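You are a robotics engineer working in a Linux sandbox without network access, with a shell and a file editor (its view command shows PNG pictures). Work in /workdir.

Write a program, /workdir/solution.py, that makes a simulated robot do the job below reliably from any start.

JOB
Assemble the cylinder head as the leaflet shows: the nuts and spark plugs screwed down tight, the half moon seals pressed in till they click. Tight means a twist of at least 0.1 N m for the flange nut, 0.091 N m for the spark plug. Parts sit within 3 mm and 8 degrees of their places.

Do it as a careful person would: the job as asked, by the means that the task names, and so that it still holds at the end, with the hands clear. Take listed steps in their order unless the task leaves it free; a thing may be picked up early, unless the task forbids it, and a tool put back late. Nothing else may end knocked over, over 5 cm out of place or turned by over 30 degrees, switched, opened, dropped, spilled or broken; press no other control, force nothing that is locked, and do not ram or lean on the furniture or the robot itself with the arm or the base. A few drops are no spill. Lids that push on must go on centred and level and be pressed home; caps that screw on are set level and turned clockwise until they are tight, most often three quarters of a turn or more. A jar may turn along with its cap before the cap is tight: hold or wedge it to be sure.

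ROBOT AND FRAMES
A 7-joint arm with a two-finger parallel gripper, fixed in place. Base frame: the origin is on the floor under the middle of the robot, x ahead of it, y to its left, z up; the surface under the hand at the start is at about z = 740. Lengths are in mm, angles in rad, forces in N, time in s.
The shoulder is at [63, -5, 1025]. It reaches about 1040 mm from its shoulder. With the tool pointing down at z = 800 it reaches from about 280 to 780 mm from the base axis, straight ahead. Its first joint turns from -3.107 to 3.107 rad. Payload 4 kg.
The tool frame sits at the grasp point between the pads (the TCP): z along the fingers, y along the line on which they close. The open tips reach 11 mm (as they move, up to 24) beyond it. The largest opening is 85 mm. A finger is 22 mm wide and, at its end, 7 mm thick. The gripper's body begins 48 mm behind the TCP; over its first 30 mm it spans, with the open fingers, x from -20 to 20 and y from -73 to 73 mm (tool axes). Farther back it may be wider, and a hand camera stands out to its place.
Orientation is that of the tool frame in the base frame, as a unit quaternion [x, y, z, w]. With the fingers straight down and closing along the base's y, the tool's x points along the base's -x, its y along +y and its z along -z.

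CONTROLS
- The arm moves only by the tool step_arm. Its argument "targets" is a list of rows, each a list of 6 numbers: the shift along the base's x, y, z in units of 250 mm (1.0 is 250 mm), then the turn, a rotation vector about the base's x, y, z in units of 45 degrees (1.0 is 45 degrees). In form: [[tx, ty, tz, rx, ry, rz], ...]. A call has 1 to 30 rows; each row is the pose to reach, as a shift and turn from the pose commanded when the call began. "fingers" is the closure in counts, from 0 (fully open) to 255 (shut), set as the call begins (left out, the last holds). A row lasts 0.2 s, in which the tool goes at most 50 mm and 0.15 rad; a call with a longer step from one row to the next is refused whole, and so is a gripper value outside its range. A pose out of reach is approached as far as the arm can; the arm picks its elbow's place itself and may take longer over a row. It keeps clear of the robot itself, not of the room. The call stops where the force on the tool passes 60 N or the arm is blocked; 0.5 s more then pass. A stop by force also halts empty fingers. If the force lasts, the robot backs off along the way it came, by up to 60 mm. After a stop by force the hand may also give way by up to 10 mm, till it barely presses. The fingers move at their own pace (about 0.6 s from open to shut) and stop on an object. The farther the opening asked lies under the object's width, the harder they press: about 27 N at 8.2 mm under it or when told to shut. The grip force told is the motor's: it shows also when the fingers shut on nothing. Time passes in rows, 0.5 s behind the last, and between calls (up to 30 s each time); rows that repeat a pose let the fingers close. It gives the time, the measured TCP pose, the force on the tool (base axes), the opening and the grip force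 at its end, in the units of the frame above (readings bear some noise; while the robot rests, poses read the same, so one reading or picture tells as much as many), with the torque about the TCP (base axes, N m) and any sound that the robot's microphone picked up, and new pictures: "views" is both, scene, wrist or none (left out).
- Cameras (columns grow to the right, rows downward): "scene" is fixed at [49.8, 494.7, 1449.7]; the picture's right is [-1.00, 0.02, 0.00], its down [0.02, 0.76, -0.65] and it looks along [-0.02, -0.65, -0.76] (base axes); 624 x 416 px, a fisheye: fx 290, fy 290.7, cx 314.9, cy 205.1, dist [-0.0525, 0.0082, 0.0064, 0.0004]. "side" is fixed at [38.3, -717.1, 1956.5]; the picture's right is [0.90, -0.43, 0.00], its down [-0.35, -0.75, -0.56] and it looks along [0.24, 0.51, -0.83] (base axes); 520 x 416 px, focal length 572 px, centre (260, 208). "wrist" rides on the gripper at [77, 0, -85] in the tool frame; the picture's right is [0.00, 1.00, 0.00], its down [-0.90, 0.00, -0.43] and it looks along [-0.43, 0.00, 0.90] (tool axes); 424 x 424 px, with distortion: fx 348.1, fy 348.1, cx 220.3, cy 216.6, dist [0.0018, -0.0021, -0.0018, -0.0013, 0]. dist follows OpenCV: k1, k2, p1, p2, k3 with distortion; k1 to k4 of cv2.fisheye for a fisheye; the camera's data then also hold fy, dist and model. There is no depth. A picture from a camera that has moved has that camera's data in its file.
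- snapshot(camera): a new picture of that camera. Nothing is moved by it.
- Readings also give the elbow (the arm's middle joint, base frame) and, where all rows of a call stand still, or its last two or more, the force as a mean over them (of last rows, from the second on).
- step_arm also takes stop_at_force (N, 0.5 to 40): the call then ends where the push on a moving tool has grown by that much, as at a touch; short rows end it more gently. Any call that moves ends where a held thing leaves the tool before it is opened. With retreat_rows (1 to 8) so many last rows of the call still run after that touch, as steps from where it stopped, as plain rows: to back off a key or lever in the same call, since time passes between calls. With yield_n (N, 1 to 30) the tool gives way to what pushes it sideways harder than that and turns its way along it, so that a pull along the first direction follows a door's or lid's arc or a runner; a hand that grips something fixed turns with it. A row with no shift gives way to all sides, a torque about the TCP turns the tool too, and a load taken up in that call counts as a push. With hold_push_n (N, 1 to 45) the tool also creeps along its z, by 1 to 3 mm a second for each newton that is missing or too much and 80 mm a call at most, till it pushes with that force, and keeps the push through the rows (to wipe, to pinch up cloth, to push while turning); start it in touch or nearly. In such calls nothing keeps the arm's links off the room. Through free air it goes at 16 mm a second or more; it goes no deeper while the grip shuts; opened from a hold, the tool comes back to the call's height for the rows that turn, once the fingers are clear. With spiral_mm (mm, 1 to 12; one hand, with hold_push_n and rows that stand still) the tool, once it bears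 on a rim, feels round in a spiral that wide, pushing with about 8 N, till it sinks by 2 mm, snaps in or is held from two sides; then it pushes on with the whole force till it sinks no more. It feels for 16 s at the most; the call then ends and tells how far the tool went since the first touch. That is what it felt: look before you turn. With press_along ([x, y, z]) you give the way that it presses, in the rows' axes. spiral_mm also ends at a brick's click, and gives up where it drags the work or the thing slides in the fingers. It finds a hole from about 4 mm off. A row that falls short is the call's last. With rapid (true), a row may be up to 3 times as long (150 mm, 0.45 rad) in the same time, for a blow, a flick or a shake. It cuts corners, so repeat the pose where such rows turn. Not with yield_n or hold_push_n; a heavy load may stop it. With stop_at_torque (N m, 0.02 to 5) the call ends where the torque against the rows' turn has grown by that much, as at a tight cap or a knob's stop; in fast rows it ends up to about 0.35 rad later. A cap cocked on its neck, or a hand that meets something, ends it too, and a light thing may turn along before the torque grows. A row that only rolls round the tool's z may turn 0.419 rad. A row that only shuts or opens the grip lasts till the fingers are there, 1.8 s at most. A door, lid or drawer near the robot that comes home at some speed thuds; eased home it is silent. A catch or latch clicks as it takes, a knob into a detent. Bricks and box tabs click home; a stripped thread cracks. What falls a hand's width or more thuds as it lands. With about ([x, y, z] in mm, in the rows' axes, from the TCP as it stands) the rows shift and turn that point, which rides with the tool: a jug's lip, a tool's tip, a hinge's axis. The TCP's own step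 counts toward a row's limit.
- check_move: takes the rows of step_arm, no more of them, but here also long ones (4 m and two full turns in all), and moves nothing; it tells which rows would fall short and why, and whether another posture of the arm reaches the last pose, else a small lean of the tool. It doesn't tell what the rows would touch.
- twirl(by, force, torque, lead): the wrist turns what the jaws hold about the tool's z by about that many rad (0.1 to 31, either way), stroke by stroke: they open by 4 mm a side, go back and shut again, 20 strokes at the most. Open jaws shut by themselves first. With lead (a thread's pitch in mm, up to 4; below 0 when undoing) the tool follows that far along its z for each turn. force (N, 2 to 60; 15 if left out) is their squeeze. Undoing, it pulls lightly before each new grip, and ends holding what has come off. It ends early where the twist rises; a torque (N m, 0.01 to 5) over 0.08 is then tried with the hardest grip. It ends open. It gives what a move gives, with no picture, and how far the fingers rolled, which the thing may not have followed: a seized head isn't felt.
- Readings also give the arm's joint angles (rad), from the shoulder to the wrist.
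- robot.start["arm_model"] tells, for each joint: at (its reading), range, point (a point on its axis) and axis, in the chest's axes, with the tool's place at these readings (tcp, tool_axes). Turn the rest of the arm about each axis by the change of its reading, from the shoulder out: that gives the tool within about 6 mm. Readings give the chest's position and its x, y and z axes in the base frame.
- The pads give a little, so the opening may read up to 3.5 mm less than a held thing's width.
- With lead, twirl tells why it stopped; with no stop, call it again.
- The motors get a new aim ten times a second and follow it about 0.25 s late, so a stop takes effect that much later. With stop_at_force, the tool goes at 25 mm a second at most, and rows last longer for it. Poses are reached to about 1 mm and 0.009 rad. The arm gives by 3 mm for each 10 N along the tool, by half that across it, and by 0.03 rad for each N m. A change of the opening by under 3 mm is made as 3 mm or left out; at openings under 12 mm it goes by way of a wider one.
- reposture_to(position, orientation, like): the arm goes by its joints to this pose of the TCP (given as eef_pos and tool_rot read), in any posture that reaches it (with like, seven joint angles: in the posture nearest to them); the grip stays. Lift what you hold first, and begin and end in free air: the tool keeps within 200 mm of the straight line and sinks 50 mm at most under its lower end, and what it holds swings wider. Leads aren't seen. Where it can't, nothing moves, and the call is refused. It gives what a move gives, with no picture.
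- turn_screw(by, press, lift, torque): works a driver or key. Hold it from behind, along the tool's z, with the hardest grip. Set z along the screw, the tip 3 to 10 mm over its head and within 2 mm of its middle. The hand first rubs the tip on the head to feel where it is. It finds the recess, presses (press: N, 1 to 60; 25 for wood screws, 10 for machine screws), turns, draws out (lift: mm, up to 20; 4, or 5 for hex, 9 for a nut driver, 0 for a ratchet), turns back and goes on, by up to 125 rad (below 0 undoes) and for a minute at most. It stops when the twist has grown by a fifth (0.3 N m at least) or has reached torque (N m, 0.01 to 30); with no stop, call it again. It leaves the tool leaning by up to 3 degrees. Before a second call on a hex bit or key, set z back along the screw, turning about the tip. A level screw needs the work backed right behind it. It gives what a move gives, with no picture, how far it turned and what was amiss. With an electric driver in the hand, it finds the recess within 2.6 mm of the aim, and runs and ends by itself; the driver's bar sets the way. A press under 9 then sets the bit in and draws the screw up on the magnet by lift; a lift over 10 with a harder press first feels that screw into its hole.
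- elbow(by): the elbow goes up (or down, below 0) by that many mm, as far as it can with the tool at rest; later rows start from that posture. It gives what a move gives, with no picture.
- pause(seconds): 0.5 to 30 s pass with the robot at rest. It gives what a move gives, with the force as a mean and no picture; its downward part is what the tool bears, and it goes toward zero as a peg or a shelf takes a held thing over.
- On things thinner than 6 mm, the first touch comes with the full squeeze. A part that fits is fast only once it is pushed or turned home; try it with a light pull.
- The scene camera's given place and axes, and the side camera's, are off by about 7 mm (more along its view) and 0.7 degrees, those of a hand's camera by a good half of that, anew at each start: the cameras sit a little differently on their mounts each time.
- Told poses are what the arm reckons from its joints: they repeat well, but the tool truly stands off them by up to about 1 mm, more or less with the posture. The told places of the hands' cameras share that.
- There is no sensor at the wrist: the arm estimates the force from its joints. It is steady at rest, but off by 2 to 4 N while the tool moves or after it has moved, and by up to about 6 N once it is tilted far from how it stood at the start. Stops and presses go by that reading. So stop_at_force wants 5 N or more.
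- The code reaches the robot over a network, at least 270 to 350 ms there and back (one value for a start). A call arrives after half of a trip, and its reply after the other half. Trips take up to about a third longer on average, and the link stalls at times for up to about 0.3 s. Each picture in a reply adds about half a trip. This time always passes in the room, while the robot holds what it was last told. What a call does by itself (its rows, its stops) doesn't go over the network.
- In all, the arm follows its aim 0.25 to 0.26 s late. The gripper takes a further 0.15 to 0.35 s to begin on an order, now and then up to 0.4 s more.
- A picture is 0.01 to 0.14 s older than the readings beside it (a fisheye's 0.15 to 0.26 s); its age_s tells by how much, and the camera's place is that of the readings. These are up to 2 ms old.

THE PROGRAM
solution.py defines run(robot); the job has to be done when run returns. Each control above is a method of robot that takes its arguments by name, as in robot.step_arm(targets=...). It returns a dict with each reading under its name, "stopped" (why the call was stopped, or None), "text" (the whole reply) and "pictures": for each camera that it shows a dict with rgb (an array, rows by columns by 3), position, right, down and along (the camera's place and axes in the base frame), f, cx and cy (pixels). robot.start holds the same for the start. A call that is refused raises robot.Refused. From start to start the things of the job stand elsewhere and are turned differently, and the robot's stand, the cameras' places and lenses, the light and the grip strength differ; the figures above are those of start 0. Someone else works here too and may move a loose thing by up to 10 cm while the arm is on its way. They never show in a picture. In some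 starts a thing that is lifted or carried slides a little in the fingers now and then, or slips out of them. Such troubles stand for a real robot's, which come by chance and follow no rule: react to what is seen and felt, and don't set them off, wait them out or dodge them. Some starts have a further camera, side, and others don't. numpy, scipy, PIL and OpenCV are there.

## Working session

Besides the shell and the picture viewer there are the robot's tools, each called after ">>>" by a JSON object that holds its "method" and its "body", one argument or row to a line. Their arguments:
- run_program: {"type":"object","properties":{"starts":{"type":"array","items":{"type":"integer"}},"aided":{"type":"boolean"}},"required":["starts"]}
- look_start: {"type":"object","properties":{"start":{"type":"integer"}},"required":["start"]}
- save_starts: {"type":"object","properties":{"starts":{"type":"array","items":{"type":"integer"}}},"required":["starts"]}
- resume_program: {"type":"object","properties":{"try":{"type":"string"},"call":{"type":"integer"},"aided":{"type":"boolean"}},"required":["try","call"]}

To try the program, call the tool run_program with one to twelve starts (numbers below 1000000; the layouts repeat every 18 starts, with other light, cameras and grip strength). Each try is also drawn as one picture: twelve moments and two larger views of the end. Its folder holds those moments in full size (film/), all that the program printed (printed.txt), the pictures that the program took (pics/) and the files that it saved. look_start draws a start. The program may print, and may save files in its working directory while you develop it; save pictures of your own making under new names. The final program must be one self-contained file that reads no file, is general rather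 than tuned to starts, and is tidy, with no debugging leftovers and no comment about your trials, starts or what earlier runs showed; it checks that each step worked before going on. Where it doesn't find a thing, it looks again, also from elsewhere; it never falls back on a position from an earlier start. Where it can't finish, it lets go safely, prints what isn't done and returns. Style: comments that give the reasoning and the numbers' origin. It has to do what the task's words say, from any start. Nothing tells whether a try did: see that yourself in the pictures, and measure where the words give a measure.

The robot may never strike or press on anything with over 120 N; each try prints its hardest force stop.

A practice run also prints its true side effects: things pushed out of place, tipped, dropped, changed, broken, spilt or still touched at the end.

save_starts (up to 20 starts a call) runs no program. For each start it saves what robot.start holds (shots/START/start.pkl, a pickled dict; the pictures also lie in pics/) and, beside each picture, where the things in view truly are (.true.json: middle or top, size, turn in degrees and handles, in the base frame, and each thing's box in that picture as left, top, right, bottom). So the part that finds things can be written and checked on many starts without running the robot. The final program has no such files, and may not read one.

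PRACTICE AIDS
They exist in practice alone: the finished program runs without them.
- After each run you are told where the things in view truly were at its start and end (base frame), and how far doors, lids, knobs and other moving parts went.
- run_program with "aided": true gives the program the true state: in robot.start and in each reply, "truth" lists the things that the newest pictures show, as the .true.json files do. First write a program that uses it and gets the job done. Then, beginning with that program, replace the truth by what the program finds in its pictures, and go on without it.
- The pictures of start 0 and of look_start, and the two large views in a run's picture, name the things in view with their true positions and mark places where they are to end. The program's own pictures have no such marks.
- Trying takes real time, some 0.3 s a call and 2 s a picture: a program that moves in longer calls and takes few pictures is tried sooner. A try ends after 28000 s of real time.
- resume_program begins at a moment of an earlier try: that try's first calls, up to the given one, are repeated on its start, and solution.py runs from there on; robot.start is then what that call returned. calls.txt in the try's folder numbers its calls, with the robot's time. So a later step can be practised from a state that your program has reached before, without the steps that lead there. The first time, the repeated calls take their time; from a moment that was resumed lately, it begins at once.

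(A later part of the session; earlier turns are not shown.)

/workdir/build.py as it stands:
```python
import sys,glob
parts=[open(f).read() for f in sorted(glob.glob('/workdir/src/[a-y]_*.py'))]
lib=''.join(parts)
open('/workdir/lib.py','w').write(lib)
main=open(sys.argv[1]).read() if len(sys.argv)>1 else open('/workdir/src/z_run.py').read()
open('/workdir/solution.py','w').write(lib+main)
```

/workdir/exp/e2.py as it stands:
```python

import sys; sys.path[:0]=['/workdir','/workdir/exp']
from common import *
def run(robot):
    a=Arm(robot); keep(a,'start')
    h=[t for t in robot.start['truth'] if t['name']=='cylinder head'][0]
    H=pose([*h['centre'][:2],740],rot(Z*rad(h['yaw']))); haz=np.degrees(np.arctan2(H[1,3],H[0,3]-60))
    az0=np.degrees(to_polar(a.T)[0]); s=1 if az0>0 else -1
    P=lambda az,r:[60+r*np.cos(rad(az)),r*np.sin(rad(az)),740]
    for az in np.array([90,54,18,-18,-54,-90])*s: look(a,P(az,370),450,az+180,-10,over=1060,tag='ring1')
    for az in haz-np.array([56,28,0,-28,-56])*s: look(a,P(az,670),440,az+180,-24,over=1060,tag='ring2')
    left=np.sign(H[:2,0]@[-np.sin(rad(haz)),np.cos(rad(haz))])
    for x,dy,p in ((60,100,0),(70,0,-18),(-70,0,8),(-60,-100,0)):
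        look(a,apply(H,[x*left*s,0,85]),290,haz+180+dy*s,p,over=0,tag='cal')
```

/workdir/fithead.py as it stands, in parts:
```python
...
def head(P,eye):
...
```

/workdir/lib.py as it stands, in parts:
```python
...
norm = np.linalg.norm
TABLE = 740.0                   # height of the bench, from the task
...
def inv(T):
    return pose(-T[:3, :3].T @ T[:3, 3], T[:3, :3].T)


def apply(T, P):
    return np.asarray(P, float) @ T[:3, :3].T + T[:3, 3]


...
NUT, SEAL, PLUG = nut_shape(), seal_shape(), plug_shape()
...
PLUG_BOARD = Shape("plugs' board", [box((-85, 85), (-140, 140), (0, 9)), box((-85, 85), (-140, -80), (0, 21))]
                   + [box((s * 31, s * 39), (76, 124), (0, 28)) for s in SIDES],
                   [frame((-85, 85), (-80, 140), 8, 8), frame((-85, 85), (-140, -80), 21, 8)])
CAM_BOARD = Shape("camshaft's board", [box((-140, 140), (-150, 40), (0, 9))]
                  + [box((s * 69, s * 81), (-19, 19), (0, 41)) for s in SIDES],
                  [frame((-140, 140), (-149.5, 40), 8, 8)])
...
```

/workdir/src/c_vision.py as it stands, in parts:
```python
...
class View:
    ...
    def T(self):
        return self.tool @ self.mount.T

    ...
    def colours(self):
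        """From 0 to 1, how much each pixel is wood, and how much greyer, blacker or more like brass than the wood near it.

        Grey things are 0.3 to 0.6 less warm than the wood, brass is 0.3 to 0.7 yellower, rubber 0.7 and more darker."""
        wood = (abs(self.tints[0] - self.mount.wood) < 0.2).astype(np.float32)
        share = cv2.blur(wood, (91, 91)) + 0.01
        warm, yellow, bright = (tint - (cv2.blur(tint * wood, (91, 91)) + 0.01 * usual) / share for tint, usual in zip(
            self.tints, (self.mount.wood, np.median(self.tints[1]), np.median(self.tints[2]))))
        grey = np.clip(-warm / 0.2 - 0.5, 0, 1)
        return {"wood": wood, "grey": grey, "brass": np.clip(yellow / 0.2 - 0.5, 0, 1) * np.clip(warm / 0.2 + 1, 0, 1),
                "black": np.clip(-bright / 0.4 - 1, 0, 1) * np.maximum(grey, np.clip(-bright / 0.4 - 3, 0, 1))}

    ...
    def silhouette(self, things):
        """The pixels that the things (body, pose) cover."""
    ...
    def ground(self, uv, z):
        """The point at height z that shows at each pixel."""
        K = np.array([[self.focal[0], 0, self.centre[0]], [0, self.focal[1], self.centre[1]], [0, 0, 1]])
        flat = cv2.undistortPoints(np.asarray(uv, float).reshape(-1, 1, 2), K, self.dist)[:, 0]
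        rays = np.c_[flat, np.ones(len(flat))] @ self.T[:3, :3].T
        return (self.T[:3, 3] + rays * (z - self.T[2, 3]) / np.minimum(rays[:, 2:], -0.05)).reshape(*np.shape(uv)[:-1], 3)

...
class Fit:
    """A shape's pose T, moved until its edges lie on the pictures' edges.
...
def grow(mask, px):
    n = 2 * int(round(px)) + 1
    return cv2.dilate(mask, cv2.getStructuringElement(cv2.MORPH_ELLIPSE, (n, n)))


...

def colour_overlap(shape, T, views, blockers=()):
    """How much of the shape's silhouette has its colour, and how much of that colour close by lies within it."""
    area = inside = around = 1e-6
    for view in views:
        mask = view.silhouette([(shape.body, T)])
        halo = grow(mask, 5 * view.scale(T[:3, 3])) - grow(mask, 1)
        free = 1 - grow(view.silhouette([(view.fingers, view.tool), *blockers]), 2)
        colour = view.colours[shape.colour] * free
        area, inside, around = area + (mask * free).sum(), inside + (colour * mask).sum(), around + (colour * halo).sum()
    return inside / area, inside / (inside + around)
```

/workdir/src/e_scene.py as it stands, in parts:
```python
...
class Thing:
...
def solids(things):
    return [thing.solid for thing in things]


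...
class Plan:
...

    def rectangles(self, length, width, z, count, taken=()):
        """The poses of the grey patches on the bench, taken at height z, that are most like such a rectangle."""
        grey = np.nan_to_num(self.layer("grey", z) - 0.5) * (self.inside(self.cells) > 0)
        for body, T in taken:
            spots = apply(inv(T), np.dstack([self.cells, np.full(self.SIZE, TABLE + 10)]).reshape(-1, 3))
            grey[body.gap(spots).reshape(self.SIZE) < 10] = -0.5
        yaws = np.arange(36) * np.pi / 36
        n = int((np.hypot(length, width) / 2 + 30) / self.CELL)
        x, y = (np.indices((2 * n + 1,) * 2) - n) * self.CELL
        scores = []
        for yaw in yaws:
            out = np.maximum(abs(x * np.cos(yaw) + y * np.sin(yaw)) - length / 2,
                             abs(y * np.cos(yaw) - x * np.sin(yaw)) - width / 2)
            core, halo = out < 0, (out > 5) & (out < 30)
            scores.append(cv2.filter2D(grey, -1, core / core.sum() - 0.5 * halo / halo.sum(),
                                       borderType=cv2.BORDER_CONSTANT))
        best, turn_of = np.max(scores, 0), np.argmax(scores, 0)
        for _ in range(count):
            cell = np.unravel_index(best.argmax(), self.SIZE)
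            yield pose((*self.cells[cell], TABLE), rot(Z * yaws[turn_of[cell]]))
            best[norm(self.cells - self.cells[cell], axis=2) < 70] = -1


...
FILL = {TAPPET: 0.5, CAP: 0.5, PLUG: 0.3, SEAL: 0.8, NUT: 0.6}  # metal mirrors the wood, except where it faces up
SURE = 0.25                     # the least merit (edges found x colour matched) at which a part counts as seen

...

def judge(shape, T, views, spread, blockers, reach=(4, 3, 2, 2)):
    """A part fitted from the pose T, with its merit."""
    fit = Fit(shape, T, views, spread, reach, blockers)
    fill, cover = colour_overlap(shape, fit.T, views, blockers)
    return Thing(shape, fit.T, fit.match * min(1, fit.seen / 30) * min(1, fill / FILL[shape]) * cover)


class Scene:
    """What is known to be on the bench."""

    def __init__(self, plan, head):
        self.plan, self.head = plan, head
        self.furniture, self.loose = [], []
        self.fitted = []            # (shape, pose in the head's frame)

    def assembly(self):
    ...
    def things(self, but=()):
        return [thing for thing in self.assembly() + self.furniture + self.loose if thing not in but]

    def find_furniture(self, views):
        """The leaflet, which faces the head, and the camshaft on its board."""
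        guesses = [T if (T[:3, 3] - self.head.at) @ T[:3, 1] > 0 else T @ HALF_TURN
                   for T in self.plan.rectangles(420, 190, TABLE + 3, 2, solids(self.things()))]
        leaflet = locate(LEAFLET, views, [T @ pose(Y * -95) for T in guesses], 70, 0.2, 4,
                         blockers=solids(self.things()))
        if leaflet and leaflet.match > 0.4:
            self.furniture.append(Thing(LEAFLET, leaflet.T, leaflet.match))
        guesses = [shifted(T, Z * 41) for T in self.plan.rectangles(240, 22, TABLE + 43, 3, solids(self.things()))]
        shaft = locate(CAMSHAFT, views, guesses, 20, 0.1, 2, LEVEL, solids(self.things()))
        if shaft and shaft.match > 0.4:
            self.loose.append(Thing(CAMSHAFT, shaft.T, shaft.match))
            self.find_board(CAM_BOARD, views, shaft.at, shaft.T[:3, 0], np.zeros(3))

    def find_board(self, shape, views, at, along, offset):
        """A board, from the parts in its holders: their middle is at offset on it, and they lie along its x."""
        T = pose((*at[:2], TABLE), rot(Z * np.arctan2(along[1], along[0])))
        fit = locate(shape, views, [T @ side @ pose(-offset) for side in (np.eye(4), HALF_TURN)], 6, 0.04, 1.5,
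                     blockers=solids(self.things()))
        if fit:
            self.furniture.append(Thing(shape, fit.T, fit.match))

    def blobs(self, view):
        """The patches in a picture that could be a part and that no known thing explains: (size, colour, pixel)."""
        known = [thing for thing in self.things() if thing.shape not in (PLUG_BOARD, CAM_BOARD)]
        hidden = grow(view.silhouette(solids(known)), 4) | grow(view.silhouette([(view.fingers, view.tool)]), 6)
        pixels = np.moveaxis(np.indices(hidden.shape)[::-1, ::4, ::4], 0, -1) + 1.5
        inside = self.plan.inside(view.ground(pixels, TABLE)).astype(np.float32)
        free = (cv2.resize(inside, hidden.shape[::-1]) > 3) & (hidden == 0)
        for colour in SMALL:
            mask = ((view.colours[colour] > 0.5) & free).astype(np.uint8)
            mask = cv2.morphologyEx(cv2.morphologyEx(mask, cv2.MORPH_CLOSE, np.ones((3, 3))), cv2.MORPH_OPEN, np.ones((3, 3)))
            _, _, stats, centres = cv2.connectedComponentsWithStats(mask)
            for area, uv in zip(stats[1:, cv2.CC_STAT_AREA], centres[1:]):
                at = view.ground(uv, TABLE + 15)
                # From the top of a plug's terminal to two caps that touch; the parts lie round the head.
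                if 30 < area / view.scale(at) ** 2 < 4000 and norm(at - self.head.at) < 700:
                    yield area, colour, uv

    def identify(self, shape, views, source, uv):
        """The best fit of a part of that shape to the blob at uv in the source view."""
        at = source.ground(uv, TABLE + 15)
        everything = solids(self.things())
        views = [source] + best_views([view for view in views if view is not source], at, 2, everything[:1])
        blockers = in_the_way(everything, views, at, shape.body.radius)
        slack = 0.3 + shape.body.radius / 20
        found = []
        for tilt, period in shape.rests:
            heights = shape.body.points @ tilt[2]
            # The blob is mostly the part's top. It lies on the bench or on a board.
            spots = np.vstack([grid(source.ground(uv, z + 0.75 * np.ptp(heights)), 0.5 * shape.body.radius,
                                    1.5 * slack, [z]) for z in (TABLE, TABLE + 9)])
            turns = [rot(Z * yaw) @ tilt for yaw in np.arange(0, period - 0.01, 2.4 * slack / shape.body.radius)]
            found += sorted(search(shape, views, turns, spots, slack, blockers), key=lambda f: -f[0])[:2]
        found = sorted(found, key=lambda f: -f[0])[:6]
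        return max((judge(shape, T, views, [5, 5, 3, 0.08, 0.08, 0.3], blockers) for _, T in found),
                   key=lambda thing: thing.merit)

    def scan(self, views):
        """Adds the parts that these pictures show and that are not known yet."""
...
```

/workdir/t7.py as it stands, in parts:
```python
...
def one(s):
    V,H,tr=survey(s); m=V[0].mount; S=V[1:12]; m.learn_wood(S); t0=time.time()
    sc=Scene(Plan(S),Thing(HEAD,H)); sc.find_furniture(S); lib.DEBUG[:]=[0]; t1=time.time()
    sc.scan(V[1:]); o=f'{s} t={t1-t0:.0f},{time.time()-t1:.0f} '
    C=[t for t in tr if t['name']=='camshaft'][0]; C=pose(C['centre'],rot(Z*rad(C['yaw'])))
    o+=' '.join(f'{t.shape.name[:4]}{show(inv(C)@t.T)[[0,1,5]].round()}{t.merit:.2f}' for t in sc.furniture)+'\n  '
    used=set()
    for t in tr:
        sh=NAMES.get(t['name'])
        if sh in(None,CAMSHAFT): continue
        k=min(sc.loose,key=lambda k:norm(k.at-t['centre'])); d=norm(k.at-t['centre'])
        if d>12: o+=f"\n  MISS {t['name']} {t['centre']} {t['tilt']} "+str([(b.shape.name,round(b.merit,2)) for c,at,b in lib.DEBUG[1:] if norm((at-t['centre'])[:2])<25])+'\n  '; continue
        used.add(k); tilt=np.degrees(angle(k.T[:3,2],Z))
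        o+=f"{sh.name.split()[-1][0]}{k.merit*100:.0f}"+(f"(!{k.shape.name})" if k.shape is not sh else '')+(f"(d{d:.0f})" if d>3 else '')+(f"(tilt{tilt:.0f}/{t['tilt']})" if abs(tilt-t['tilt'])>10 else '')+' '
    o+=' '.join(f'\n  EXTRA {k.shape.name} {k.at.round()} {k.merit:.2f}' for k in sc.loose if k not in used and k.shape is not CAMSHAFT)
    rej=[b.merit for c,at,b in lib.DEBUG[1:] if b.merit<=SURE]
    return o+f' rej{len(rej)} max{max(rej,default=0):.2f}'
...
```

```bash
cd /workdir && sed -i 's/views, shaft.at, shaft.T/views, shaft.T[:3, 3], shaft.T/' src/e_scene.py && python build.py exp/e2.py && export OMP_NUM_THREADS=1 OPENBLAS_NUM_THREADS=1 && python t7.py
```

```text
0 t=5,45 leaf[183. 201. -88.]0.86 cams[1. 1. 0.]0.79
  t67 t58 t68 t66 c75 c76 n70 n78 n75 n82 p68 p68 s70 s69 
  EXTRA bearing cap [246. -56. 758.] 0.30 
  EXTRA tappet [ 242. -152.  758.] 0.26 
  EXTRA bearing cap [ 245. -245.  754.] 0.38 
  EXTRA bearing cap [ 246. -301.  759.] 0.29 
  EXTRA spark plug [625. 678. 748.] 0.45 
  EXTRA bearing cap [ 245. -178.  755.] 0.28 
  EXTRA flange nut [594. 638. 749.] 0.34 
  EXTRA flange nut [490. 598. 749.] 0.37 
  EXTRA flange nut [560. 603. 750.] 0.35 
  EXTRA flange nut [517. 634. 749.] 0.43 rej6 max0.23
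1 t=5,27 leaf[175. 244. -87.]0.64 cams[ 1.  1. -0.]0.62
  t60 t61 t56 t61 c60 c63 n69(d8)(tilt179/0) n58 n55 n59 p60 p51 s48(!tappet)(d7)(tilt101/0) s47 
  EXTRA half moon seal [727. 476. 747.] 0.47 
  EXTRA flange nut [725. 450. 745.] 0.51 
  EXTRA flange nut [590. 399. 760.] 0.38 
  EXTRA flange nut [693. 440. 753.] 0.39 
  EXTRA flange nut [658. 404. 757.] 0.36 
  EXTRA flange nut [625. 435. 757.] 0.31 rej2 max0.24
2 t=5,19 leaf[176. 282. -93.]0.92 cams[0. 0. 0.]0.77
  t68 t71 t71(d8) t73 c77 c78 n73 n69 n79(d9)(tilt177/0) n71 p68 p63 s68 s73(d3)(tilt28/0) 
  EXTRA half moon seal [146. 950. 749.] 0.65 
  EXTRA flange nut [ 98. 805. 748.] 0.30 
  EXTRA flange nut [144. 906. 749.] 0.30 
  EXTRA flange nut [144. 857. 749.] 0.31 
  EXTRA flange nut [ 93. 851. 748.] 0.40 rej8 max0.21
3 t=4,27 leaf[179. 220. -90.]0.82 cams[-1. -1.  0.]0.59
  t59 t53 t60 t60 c54(tilt11/0) c57 n57 n57 n48(d9)(tilt172/0) n55(d3)(tilt168/0) p44 p54 s57(d5) s61 
  EXTRA flange nut [621. 649. 758.] 0.42 
  EXTRA flange nut [590. 641. 749.] 0.45 
  EXTRA flange nut [520. 634. 750.] 0.48 
  EXTRA flange nut [556. 605. 748.] 0.50 
  EXTRA flange nut [485. 598. 757.] 0.41 rej3 max0.23
4 t=5,22 leaf[167. 230. -91.]0.82 cams[ 0.  0. -0.]0.61
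  t59 t56 t58 t55 c63 c72(d3)(tilt12/0) n65(tilt176/0) n54(d7)(tilt178/0) n56(tilt175/0) n49(tilt177/0) p60 p45 s46 s59 
  EXTRA spark plug [999. -26. 756.] 0.54 
  EXTRA flange nut [978. -56. 747.] 0.31 
  EXTRA flange nut [943. -36. 746.] 0.27 
  EXTRA flange nut [895. -38. 748.] 0.27 
  EXTRA flange nut [885.  13. 757.] 0.44 
  EXTRA flange nut [840.  11. 745.] 0.39 rej0 max0.00
5 t=7,43 leaf[168. 211. -91.]0.89 cams[ 0. -0.  0.]0.77
  t62 t68 t66 t68 c73 c77 n77 n75 n71 n72 p45 p55 s45 s63 
  EXTRA bearing cap [329. 534. 748.] 0.37 
  EXTRA tappet [316. 571. 763.] 0.34 
  EXTRA half moon seal [577. 572. 755.] 0.61 
  EXTRA half moon seal [328. 640. 757.] 0.52 
  EXTRA flange nut [579. 548. 758.] 0.49 
  EXTRA flange nut [541. 539. 757.] 0.31 
  EXTRA flange nut [476. 533. 756.] 0.46 
  EXTRA flange nut [510. 503. 757.] 0.35 
  EXTRA flange nut [441. 497. 755.] 0.39 rej5 max0.21
6 t=4,23 leaf[172. 244. -88.]0.83 cams[1. 1. 0.]0.54
  t61 t62 t62 t60 c73 c66 n60(d4)(tilt172/0) n53 n50 n68(d9)(tilt179/0) p56 p52 s68(d4)(tilt175/0) s56 
  EXTRA tappet [ 923. -191.  762.] 0.26 
  EXTRA flange nut [ 911. -170.  759.] 0.27 
  EXTRA flange nut [121. 902. 748.] 0.41 
  EXTRA flange nut [104. 873. 747.] 0.27 
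  EXTRA flange nut [ 58. 813. 757.] 0.45 
  EXTRA flange nut [105. 820. 747.] 0.45 
  EXTRA flange nut [ 62. 770. 747.] 0.32 rej2 max0.06
7 t=6,65 leaf[184. 202. -83.]0.85 cams[ 1. -0. -0.]0.78
  t67 t72 t68 t67 c83(d4) c72 n74 n73 n74 n72 p65 p59 s56 s64 
  EXTRA bearing cap [245. 264. 758.] 0.39 
  EXTRA half moon seal [627. 522. 756.] 0.55 
  EXTRA bearing cap [371. 525. 758.] 0.57 
  EXTRA bearing cap [ 245. -200.  751.] 0.29 
  EXTRA bearing cap [245. -57. 754.] 0.25 
  EXTRA flange nut [630. 501. 748.] 0.51 
  EXTRA bearing cap [ 243. -257.  750.] 0.30 
  EXTRA flange nut [560. 455. 749.] 0.45 
  EXTRA flange nut [492. 449. 757.] 0.45 
  EXTRA flange nut [595. 489. 757.] 0.54 
  EXTRA flange nut [527. 484. 759.] 0.48 
  EXTRA bearing cap [244.  25. 752.] 0.25 rej17 max0.25
8 t=5,44 leaf[175. 267. -92.]0.75 cams[ 1. -0. -0.]0.58
  t64 t60 t71(d8) t59 c61 c60 n60 n57(d9)(tilt177/0) n59 n60(tilt177/0) p48 p52 s64 s43 
  EXTRA flange nut [ 88. 937. 748.] 0.54 
  EXTRA flange nut [ 71. 905. 748.] 0.29 
  EXTRA flange nut [ 25. 854. 746.] 0.25 
  EXTRA flange nut [ 71. 857. 746.] 0.28 
  EXTRA flange nut [ 27. 803. 748.] 0.27 
  EXTRA half moon seal [ 74. 947. 758.] 0.56 rej10 max0.20
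9 t=4,21 leaf[175. 261. -90.]0.79 cams[0. 0. 0.]0.62
  t59 t53 t56 t55 c51 c49(tilt19/0) n44 n31(d3) n48(tilt171/0) n58(d10)(tilt172/0) p51 p45 s52 s55 
  EXTRA spark plug [627. 692. 747.] 0.40 
  EXTRA flange nut [560. 606. 750.] 0.29 
  EXTRA flange nut [623. 651. 749.] 0.37 
  EXTRA flange nut [486. 599. 754.] 0.26 
  EXTRA flange nut [519. 636. 749.] 0.30 rej6 max0.23
10 t=3,34 leaf[177. 237. -88.]0.69 cams[ 1. -0. -0.]0.65
  t59 t60 t62 t58 c58 c55 n73(d8)(tilt179/0) n66 n62 n66 p56 p47 s50(d7)(tilt12/0) s65(d8)(tilt17/0) 
  EXTRA spark plug [167. 861. 749.] 0.46 
  EXTRA half moon seal [ 40. 619. 751.] 0.34 
  EXTRA flange nut [193. 832. 749.] 0.45 
  EXTRA flange nut [135. 699. 749.] 0.30 
  EXTRA flange nut [181. 802. 748.] 0.36 
  EXTRA half moon seal [747. 139. 759.] 0.29 
  EXTRA flange nut [131. 744. 757.] 0.35 
  EXTRA flange nut [177. 752. 758.] 0.25 
  EXTRA bearing cap [ 11. 627. 751.] 0.27 rej11 max0.15
11 t=4,19 leaf[180. 235. -93.]0.82 cams[ 1. -1. -0.]0.59
  t53 t61 t54 t61 c51 c51 
  MISS flange nut [659.0, 178.0, 754.0] 0 [('flange nut', np.float64(0.47))]
  n48 n51 n53 p46 p48 s49 s57(d4) 
  EXTRA bearing cap [ 869. -133.  758.] 0.26 
  EXTRA spark plug [ 67. 960. 757.] 0.57 
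  EXTRA flange nut [657. 176. 742.] 0.47 
  EXTRA flange nut [ 75. 908. 748.] 0.30 
  EXTRA flange nut [ 31. 805. 750.] 0.36 
  EXTRA flange nut [ 75. 858. 748.] 0.29 
  EXTRA flange nut [ 26. 851. 748.] 0.38 rej1 max0.20
12 t=3,18 leaf[185. 283. -88.]0.87 cams[1. 1. 0.]0.66
  t61 t64 t61 t65 c67 c73 n63(tilt164/0) n63 n71 n46 p59 p60 s70 s74(d3) 
  EXTRA spark plug [ -2. 958. 749.] 0.54 
  EXTRA flange nut [-42. 855. 748.] 0.32 
  EXTRA flange nut [-44. 806. 749.] 0.38 
  EXTRA flange nut [  3. 907. 750.] 0.33 
  EXTRA flange nut [  3. 858. 748.] 0.31 rej1 max0.16
13 t=4,26 leaf[198. 293. -90.]0.87 cams[-0.  1.  0.]0.68
  t62 t60 t61 t61 c67 c72 n63 n68(tilt177/0) n67 n65 p61 p58 s50 s65 
  EXTRA bearing cap [635. 103. 747.] 0.31 
  EXTRA bearing cap [636. -25. 747.] 0.28 
  EXTRA bearing cap [ 636. -143.  747.] 0.28 
  EXTRA tappet [ 407. -729.  764.] 0.33 
  EXTRA flange nut [623. 602. 749.] 0.54 
  EXTRA flange nut [557. 554. 756.] 0.36 
  EXTRA flange nut [488. 550. 749.] 0.44 
  EXTRA flange nut [592. 591. 748.] 0.40 
  EXTRA flange nut [522. 584. 758.] 0.41 rej3 max0.22
14 t=3,24 leaf[201. 250. -92.]0.87 cams[ 0. -1.  0.]0.67
  t56 t61 t64(d9) t59 c63 c64 n62(d8)(tilt174/0) n64 n62 n61(tilt163/0) p50 p54 s66(tilt11/0) s65 
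  EXTRA tappet [635. 391. 752.] 0.31 
  EXTRA flange nut [ -8. 841. 746.] 0.29 
  EXTRA flange nut [ 41. 943. 749.] 0.35 
  EXTRA flange nut [ 39. 895. 750.] 0.41 
  EXTRA flange nut [ -9. 890. 747.] 0.30 rej5 max0.24
15 t=4,25 leaf[199. 277. -91.]0.74 cams[-1.  2.  0.]0.71
  t65 t66 t66 t61 c71(d4) c79 n83(tilt179/0) n61 n72 n71(d4)(tilt176/0) p67 p65(d3) s51 s72 
  EXTRA bearing cap [664. 381. 756.] 0.49 
  EXTRA flange nut [ 916. -176.  750.] 0.26 
  EXTRA bearing cap [532. 509. 752.] 0.57 
  EXTRA bearing cap [603. 440. 757.] 0.47 
  EXTRA flange nut [121. 895. 757.] 0.58 
  EXTRA flange nut [106. 868. 747.] 0.51 
  EXTRA flange nut [107. 818. 746.] 0.56 
  EXTRA flange nut [ 60. 766. 748.] 0.39 
  EXTRA flange nut [ 62. 814. 758.] 0.42 
  EXTRA bearing cap [691. 354. 751.] 0.40 rej2 max0.25
16 t=3,17 leaf[165. 257. -91.]0.85 cams[ 0. -1. -0.]0.67
  t63 t64 t62 t60 c69 c73(d8) n68(d10) n61 n67 p60 p60 s56 s54 n63 
  EXTRA flange nut [158. 862. 757.] 0.55 
  EXTRA flange nut [141. 835. 749.] 0.47 
  EXTRA flange nut [ 99. 733. 758.] 0.36 
  EXTRA flange nut [140. 787. 749.] 0.34 
  EXTRA flange nut [ 96. 781. 750.] 0.44 rej1 max0.18
17 t=3,19 leaf[181. 213. -91.]0.94 cams[1. 1. 0.]0.75
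  t69 t74 t64 t72 c64 
  MISS cam bearing cap [450.0, -636.0, 749.0] 0 [('bearing cap', np.float64(0.61))]
  n78(d10) n78(d8) n66 n71(d7)(tilt177/0) p60 p62 s78 s73 
  EXTRA bearing cap [ 450. -634.  764.] 0.61 
  EXTRA bearing cap [298. 451. 749.] 0.31 
  EXTRA spark plug [577. 479. 746.] 0.51 
  EXTRA flange nut [511. 405. 747.] 0.37 
  EXTRA flange nut [437. 399. 757.] 0.57 
  EXTRA flange nut [469. 436. 749.] 0.39 
  EXTRA flange nut [547. 439. 758.] 0.33 rej5 max0.25
```

```bash
cd /workdir && python - <<'E'
s=open('src/c_vision.py').read()
s=s.replace('''                "black": np.clip(''','''                "red": (warm > 0.3) & (yellow < -0.15),
                "black": np.clip(''')
s=s.replace('''how much greyer, blacker or more like brass than''','''how much more grey, brass, red or black than''')
i=s.index('def colour_overlap')
s=s[:i]
open('src/c_vision.py','w').write(s)

s=open('src/e_scene.py').read()
i=s.index('def judge('); j=s.index('class Scene:')
s=s[:i]+s[j:]
s=s.replace('''    def rectangles(self''','''    @functools.lru_cache(maxsize=32)
    def inside_picture(self, view):
        """The same for the ground at each pixel of a picture."""
        pixels = np.moveaxis(np.indices(view.rgb.shape[:2])[::-1, ::4, ::4], 0, -1) + 1.5
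        return cv2.resize(self.inside(view.ground(pixels, TABLE)).astype(np.float32), tuple(view.size))

    def rectangles(self''')
i=s.index('    def blobs(self'); j=s.index('    def identify(')
s=s[:i]+'''    def supports(self, at, radius):
        """The heights on which a part within a radius of this point may lie."""
        boards = [thing for thing in self.furniture if thing.shape in BOARDS]
        depth = min((board.shape.body.planes[:6] @ [*apply(inv(board.T), [*at[:2], TABLE + 4.5]), 1])[
            abs(board.shape.body.planes[:6, 2]) < 0.5].max() for board in boards) if boards else np.inf
        return [TABLE] * int(depth > -radius) + [TABLE + 9] * int(depth < radius or len(boards) < 2)

    def open_ground(self, view, but=()):
        """The pixels that neither the fingers nor a known thing cover."""
        known = [thing for thing in self.things(but) if thing.shape not in BOARDS]
        return (grow(view.silhouette(solids(known)), 4) | grow(view.silhouette([(view.fingers, view.tool)]), 6)) == 0

    def blobs(self, view):
        """The patches in a picture that could be a part and that no known thing explains: (size, colour, pixel)."""
        free, inside = self.open_ground(view), self.plan.inside_picture(view)
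        square = np.ones((3, 3), np.uint8)
        # The floor is grey too, so grey only counts well within the bench's edge.
        masks = {colour: cv2.morphologyEx(cv2.morphologyEx(
            ((view.colours[colour] > 0.5) & free & (inside > margin)).astype(np.uint8),
            cv2.MORPH_CLOSE, square), cv2.MORPH_OPEN, square) for colour, margin in (("grey", 9), ("brass", -15))}
        # What joins on to something long or red, or runs out of the picture, is not one of the parts.
        red = view.colours["red"] & free
        _, groups, spans, _ = cv2.connectedComponentsWithStats(grow(masks["grey"] | masks["brass"] | red, 2))
        for colour, mask in masks.items():
            _, labels, stats, centres = cv2.connectedComponentsWithStats(mask)
            for i in range(1, len(stats)):
                at = view.ground(centres[i], TABLE + 15)
                scale, area, group = view.scale(at), stats[i, cv2.CC_STAT_AREA], groups[labels == i][0]
                corner, span = spans[group, :2], spans[group, 2:4]
                if (area > 30 * scale ** 2 and span.max() < 170 * scale and red[groups == group].sum() < 25 * scale ** 2
                        and corner.min() > 0 and (corner + span < view.size).all() and norm(at - self.head.at) < 750):
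                    yield area, colour, centres[i]

    def judge(self, shape, T, views, spread, blockers, ground, reach=(4, 3, 2, 2)):
        """A part fitted from the pose T. Its merit is the share of its edges that were found, cut down where
        its silhouette lacks its colour or where that colour goes on beyond it (over each view's open ground)."""
        fit = Fit(shape, T, views, spread, reach, blockers)
        area = inside = around = 1e-6
        for view, free in zip(views, ground):
            mask = view.silhouette([(shape.body, fit.T)])
            halo = (grow(mask, 5 * view.scale(fit.T[:3, 3])) > grow(mask, 1)) & (self.plan.inside_picture(view) > 5)
            colour = view.colours[shape.colour] * free
            area, inside, around = area + (mask * free).sum(), inside + (colour * mask).sum(), around + colour[halo].sum()
        return Thing(shape, fit.T, fit.match * min(1, fit.seen / 30)
                     * min(1, inside / area / FILL[shape]) * inside / (inside + around))

'''+s[j:]
s=s.replace('''for z in (TABLE, TABLE + 9)])''','''for z in self.supports(at, shape.body.radius)])''')
s=s.replace('''        return max((judge(shape, T, views, [5, 5, 3, 0.08, 0.08, 0.3], blockers) for _, T in found),''','''        ground = [self.open_ground(view) for view in views]
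        return max((self.judge(shape, T, views, [5, 5, 3, 0.08, 0.08, 0.3], blockers, ground) for _, T in found),''')
s=s.replace("SURE = 0.25 ","BOARDS = (PLUG_BOARD, CAM_BOARD)\nSURE = 0.28 ")
s=s.replace('''    def supports(self''','''    def find_plug_board(self, views):
        """The plugs stand 70 mm apart in their block."""
        plugs = [thing for thing in self.loose if thing.shape is PLUG and thing.T[2, 2] > 0.9]
        for a, b in itertools.combinations(plugs, 2):
            if abs(norm(a.at - b.at) - 70) < 10:
                return self.find_board(PLUG_BOARD, views, (a.at + b.at) / 2, a.at - b.at, Y * -110)

    def supports(self''')
open('src/e_scene.py','w').write(s)
s=open('t7.py').read()
s=s.replace("sc.scan(V[1:]);","sc.scan(V[1:]); sc.find_plug_board(V[1:]); pickle.dump((sc.furniture and [(t.shape.name,t.T) for t in sc.furniture],sc.plan.edges),open(f'tmp/furn{s}.pkl','wb'));")
open('t7.py','w').write(s)
E
python build.py exp/e2.py && export OMP_NUM_THREADS=1 OPENBLAS_NUM_THREADS=1 && python t7.py
```

```text
0 t=5,38 leaf[183. 201. -88.]0.86 cams[1. 1. 0.]0.79 plug[ -9. 559. -95.]0.88
  t67 t67 t68 t66 c75 c76 n70 n78 n75 n82 p68 p68 s70 s69 
  EXTRA bearing cap [242. -13. 747.] 0.31 
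  EXTRA tappet [368. 661. 769.] 0.39 
  EXTRA bearing cap [ 244. -242.  753.] 0.38 
  EXTRA bearing cap [242.  76. 749.] 0.29 
  EXTRA spark plug [621. 676. 757.] 0.45 
  EXTRA bearing cap [ 243. -191.  750.] 0.29 
  EXTRA bearing cap [ 246. -300.  757.] 0.37 
  EXTRA flange nut [ 430. -670.  746.] 0.29 
  EXTRA tappet [ 448. -669.  754.] 0.30 rej5 max0.28
1 t=4,19 leaf[175. 244. -87.]0.64 cams[ 1.  1. -0.]0.62 plug[ -0. 546. -90.]0.81
  t60 t64 t56 t62 c60 c63 n68(tilt179/0) n58 n53(d5)(tilt4/96) n59 p60 p51 s52(!tappet)(d7)(tilt101/0) s47 
  EXTRA bearing cap [480. 437. 760.] 0.28 
  EXTRA bearing cap [775. 558. 767.] 0.59 
  EXTRA half moon seal [727. 476. 747.] 0.47 
  EXTRA flange nut [725. 450. 745.] 0.48 rej0 max0.00
2 t=4,16 leaf[176. 282. -93.]0.92 cams[0. 0. 0.]0.77 plug[ -1. 546. -90.]0.89
  t68 t71 t71(d8) t73 c77 c78 n72 n69 n78(tilt178/0) n71 p68 p63 s68 s73(d3)(tilt28/0) 
  EXTRA half moon seal [-23. 771. 743.] 0.41 rej8 max0.21
3 t=3,20 leaf[179. 220. -90.]0.82 cams[-1. -1.  0.]0.59 plug[  1. 529. -91.]0.78
  t59 t53 t60 t60 c54(tilt11/0) c57 n57 n57 n47(d4)(tilt178/0) n55(d3)(tilt168/0) p44 p54 s58(d3) s61 
  EXTRA spark plug [625. 688. 754.] 0.47 rej3 max0.28
4 t=3,15 leaf[167. 230. -91.]0.82 cams[ 0.  0. -0.]0.61 plug[ -5. 545. -96.]0.80
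  t59 t56 t61 t54 c63 c72(d3)(tilt12/0) n65(tilt176/0) n56(tilt179/0) n56(tilt175/0) n49(tilt177/0) p60 p47 s46 s59 
  EXTRA half moon seal [804. 135. 743.] 0.42 rej0 max0.00
5 t=4,22 leaf[168. 211. -91.]0.89 cams[ 0. -0.  0.]0.77 plug[ -0. 545. -90.]0.84
  t62 t68 t66 t68 c73 c77 n77 n75 n71 n72 p47 p55 s48 s63 
  EXTRA tappet [325. 562. 753.] 0.36 
  EXTRA half moon seal [577. 572. 755.] 0.61 
  EXTRA half moon seal [356. 661. 756.] 0.64 
  EXTRA flange nut [579. 548. 758.] 0.57 
  EXTRA half moon seal [333. 639. 756.] 0.54 rej5 max0.28
6 t=4,19 leaf[172. 244. -88.]0.83 cams[1. 1. 0.]0.54 plug[ -1. 546. -90.]0.78
  t61 t62 t62 t60 c73 c66 n60(d4)(tilt172/0) n53 n50 n66(tilt179/0) p56 p51 s68(d4)(tilt175/0) s56 
  EXTRA tappet [-67. 729. 761.] 0.33 
  EXTRA tappet [ 923. -191.  763.] 0.29 rej3 max0.26
7 t=3,22 leaf[184. 202. -83.]0.85 cams[ 1. -0. -0.]0.78 plug[  2. 546. -90.]0.86
  t67 t72 t68 t67 c83(d4) c72 n75 n73 n74 n72 p65 p58 s56 s64 
  EXTRA half moon seal [627. 522. 756.] 0.55 
  EXTRA bearing cap [371. 525. 758.] 0.58 
  EXTRA tappet [ 401. -825.  761.] 0.34 
  EXTRA flange nut [630. 501. 748.] 0.57 
  EXTRA spark plug [627. 548. 759.] 0.44 rej9 max0.28
8 t=3,25 leaf[175. 267. -92.]0.75 cams[ 1. -0. -0.]0.58 plug[  0. 545. -90.]0.75
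  t64 t60 t71(d8) t59 c61 c60 n66(tilt166/0) n57(d9)(tilt177/0) n59 n60(tilt177/0) p49 p52 s65 s43 
  EXTRA tappet [-96. 768. 761.] 0.35 
  EXTRA flange nut [ 88. 937. 748.] 0.54 rej6 max0.20
9 t=3,22 leaf[175. 261. -90.]0.79 cams[0. 0. 0.]0.62 plug[  2. 564. -91.]0.77
  t59 t56 t56 t55 c51 c49(tilt19/0) n44 n31(d3) n48(tilt171/0) n58(d10)(tilt172/0) p52 p45 s52 s48 
  EXTRA half moon seal [365. 666. 743.] 0.35 rej7 max0.22
10 t=3,32 leaf[177. 237. -88.]0.69 cams[ 1. -0. -0.]0.65 plug[ -0. 552. -96.]0.75
  t59 t60 t62 t58 c58 c55 n73(tilt179/0) n66 n62 n66 p56 p46 s50(d7)(tilt12/0) s65(d8)(tilt17/0) 
  EXTRA half moon seal [ -3. 652. 753.] 0.36 
  EXTRA spark plug [167. 861. 749.] 0.46 
  EXTRA flange nut [193. 832. 749.] 0.60 rej14 max0.23
11 t=3,22 leaf[180. 235. -93.]0.82 cams[ 1. -1. -0.]0.59 plug[  -3.  529. -100.]0.74
  t53 t61 t54 t61 c57 c51 n51 n48 n49(tilt179/0) n53 p46 p48 s49 s64(d4) 
  EXTRA tappet [-94. 768. 759.] 0.29 rej3 max0.26
12 t=3,18 leaf[185. 283. -88.]0.87 cams[1. 1. 0.]0.66 plug[  0. 544. -92.]0.88
  t61 t64 t61 t65 c67 c73 n63(tilt164/0) n63 n71 n46 p59 p60 s70 s74(d3) 
  EXTRA half moon seal [-168.  776.  753.] 0.36 
  EXTRA flange nut [ 24. 935. 757.] 0.50 
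  EXTRA flange nut [ 809. -131.  757.] 0.33 
  EXTRA half moon seal [ 13. 942. 762.] 0.69 rej1 max0.09
13 t=4,26 leaf[198. 293. -90.]0.87 cams[-0.  1.  0.]0.68 plug[ -9. 538. -95.]0.84
  t62 t60 t61 t61 c67 c72 n62 n68(tilt177/0) n67 n64 p61 p58 s50 s65 
  EXTRA half moon seal [373. 612. 748.] 0.34 
  EXTRA tappet [631. 150. 763.] 0.29 
  EXTRA tappet [ 407. -729.  764.] 0.33 
  EXTRA spark plug [626. 641. 747.] 0.50 
  EXTRA flange nut [623. 602. 749.] 0.54 rej4 max0.28
14 t=3,20 leaf[201. 250. -92.]0.87 cams[ 0. -1.  0.]0.67 plug[ 15. 527. -92.]0.84
  t57 t61 t64(d9) t59 c63 c64 n58 n62(d9)(tilt177/0) n62 n62(tilt163/0) p50 p54 s65(tilt10/0) s65 
  EXTRA tappet [-126.  792.  755.] 0.29 rej6 max0.24
15 t=3,25 leaf[199. 277. -91.]0.74 cams[-1.  2.  0.]0.71 plug[ 19. 544. -92.]0.84
  t65 t66 t66 t61 c69 c79 n83(tilt179/0) n61 n72 n71(d4)(tilt176/0) p67 p65(d3) s52 s72 
  EXTRA tappet [-66. 725. 760.] 0.32 
  EXTRA spark plug [105. 921. 749.] 0.53 
  EXTRA bearing cap [691. 354. 751.] 0.37 rej5 max0.26
16 t=3,18 leaf[165. 257. -91.]0.85 cams[ 0. -1. -0.]0.67 plug[  0. 545. -90.]0.86
  t63 t65 t62 t62 c69 c73(d8) n66 n61 n66(tilt177/0) p59 p60 s56 s57 n63 
  EXTRA tappet [-35. 688. 755.] 0.30 
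  EXTRA half moon seal [145. 885. 748.] 0.49 
  EXTRA flange nut [158. 862. 757.] 0.57 rej1 max0.23
17 t=3,19 leaf[181. 213. -91.]0.94 cams[1. 1. 0.]0.75 plug[  1. 548. -84.]0.90
  t69 t74 t64 t72 c67 
  MISS cam bearing cap [450.0, -636.0, 749.0] 0 [('bearing cap', np.float64(0.61))]
  n76 n77 n66 n72(tilt177/0) p60 p62 s78 s73 
  EXTRA tappet [317. 463. 754.] 0.36 
  EXTRA bearing cap [ 450. -634.  764.] 0.61 rej4 max0.12
```

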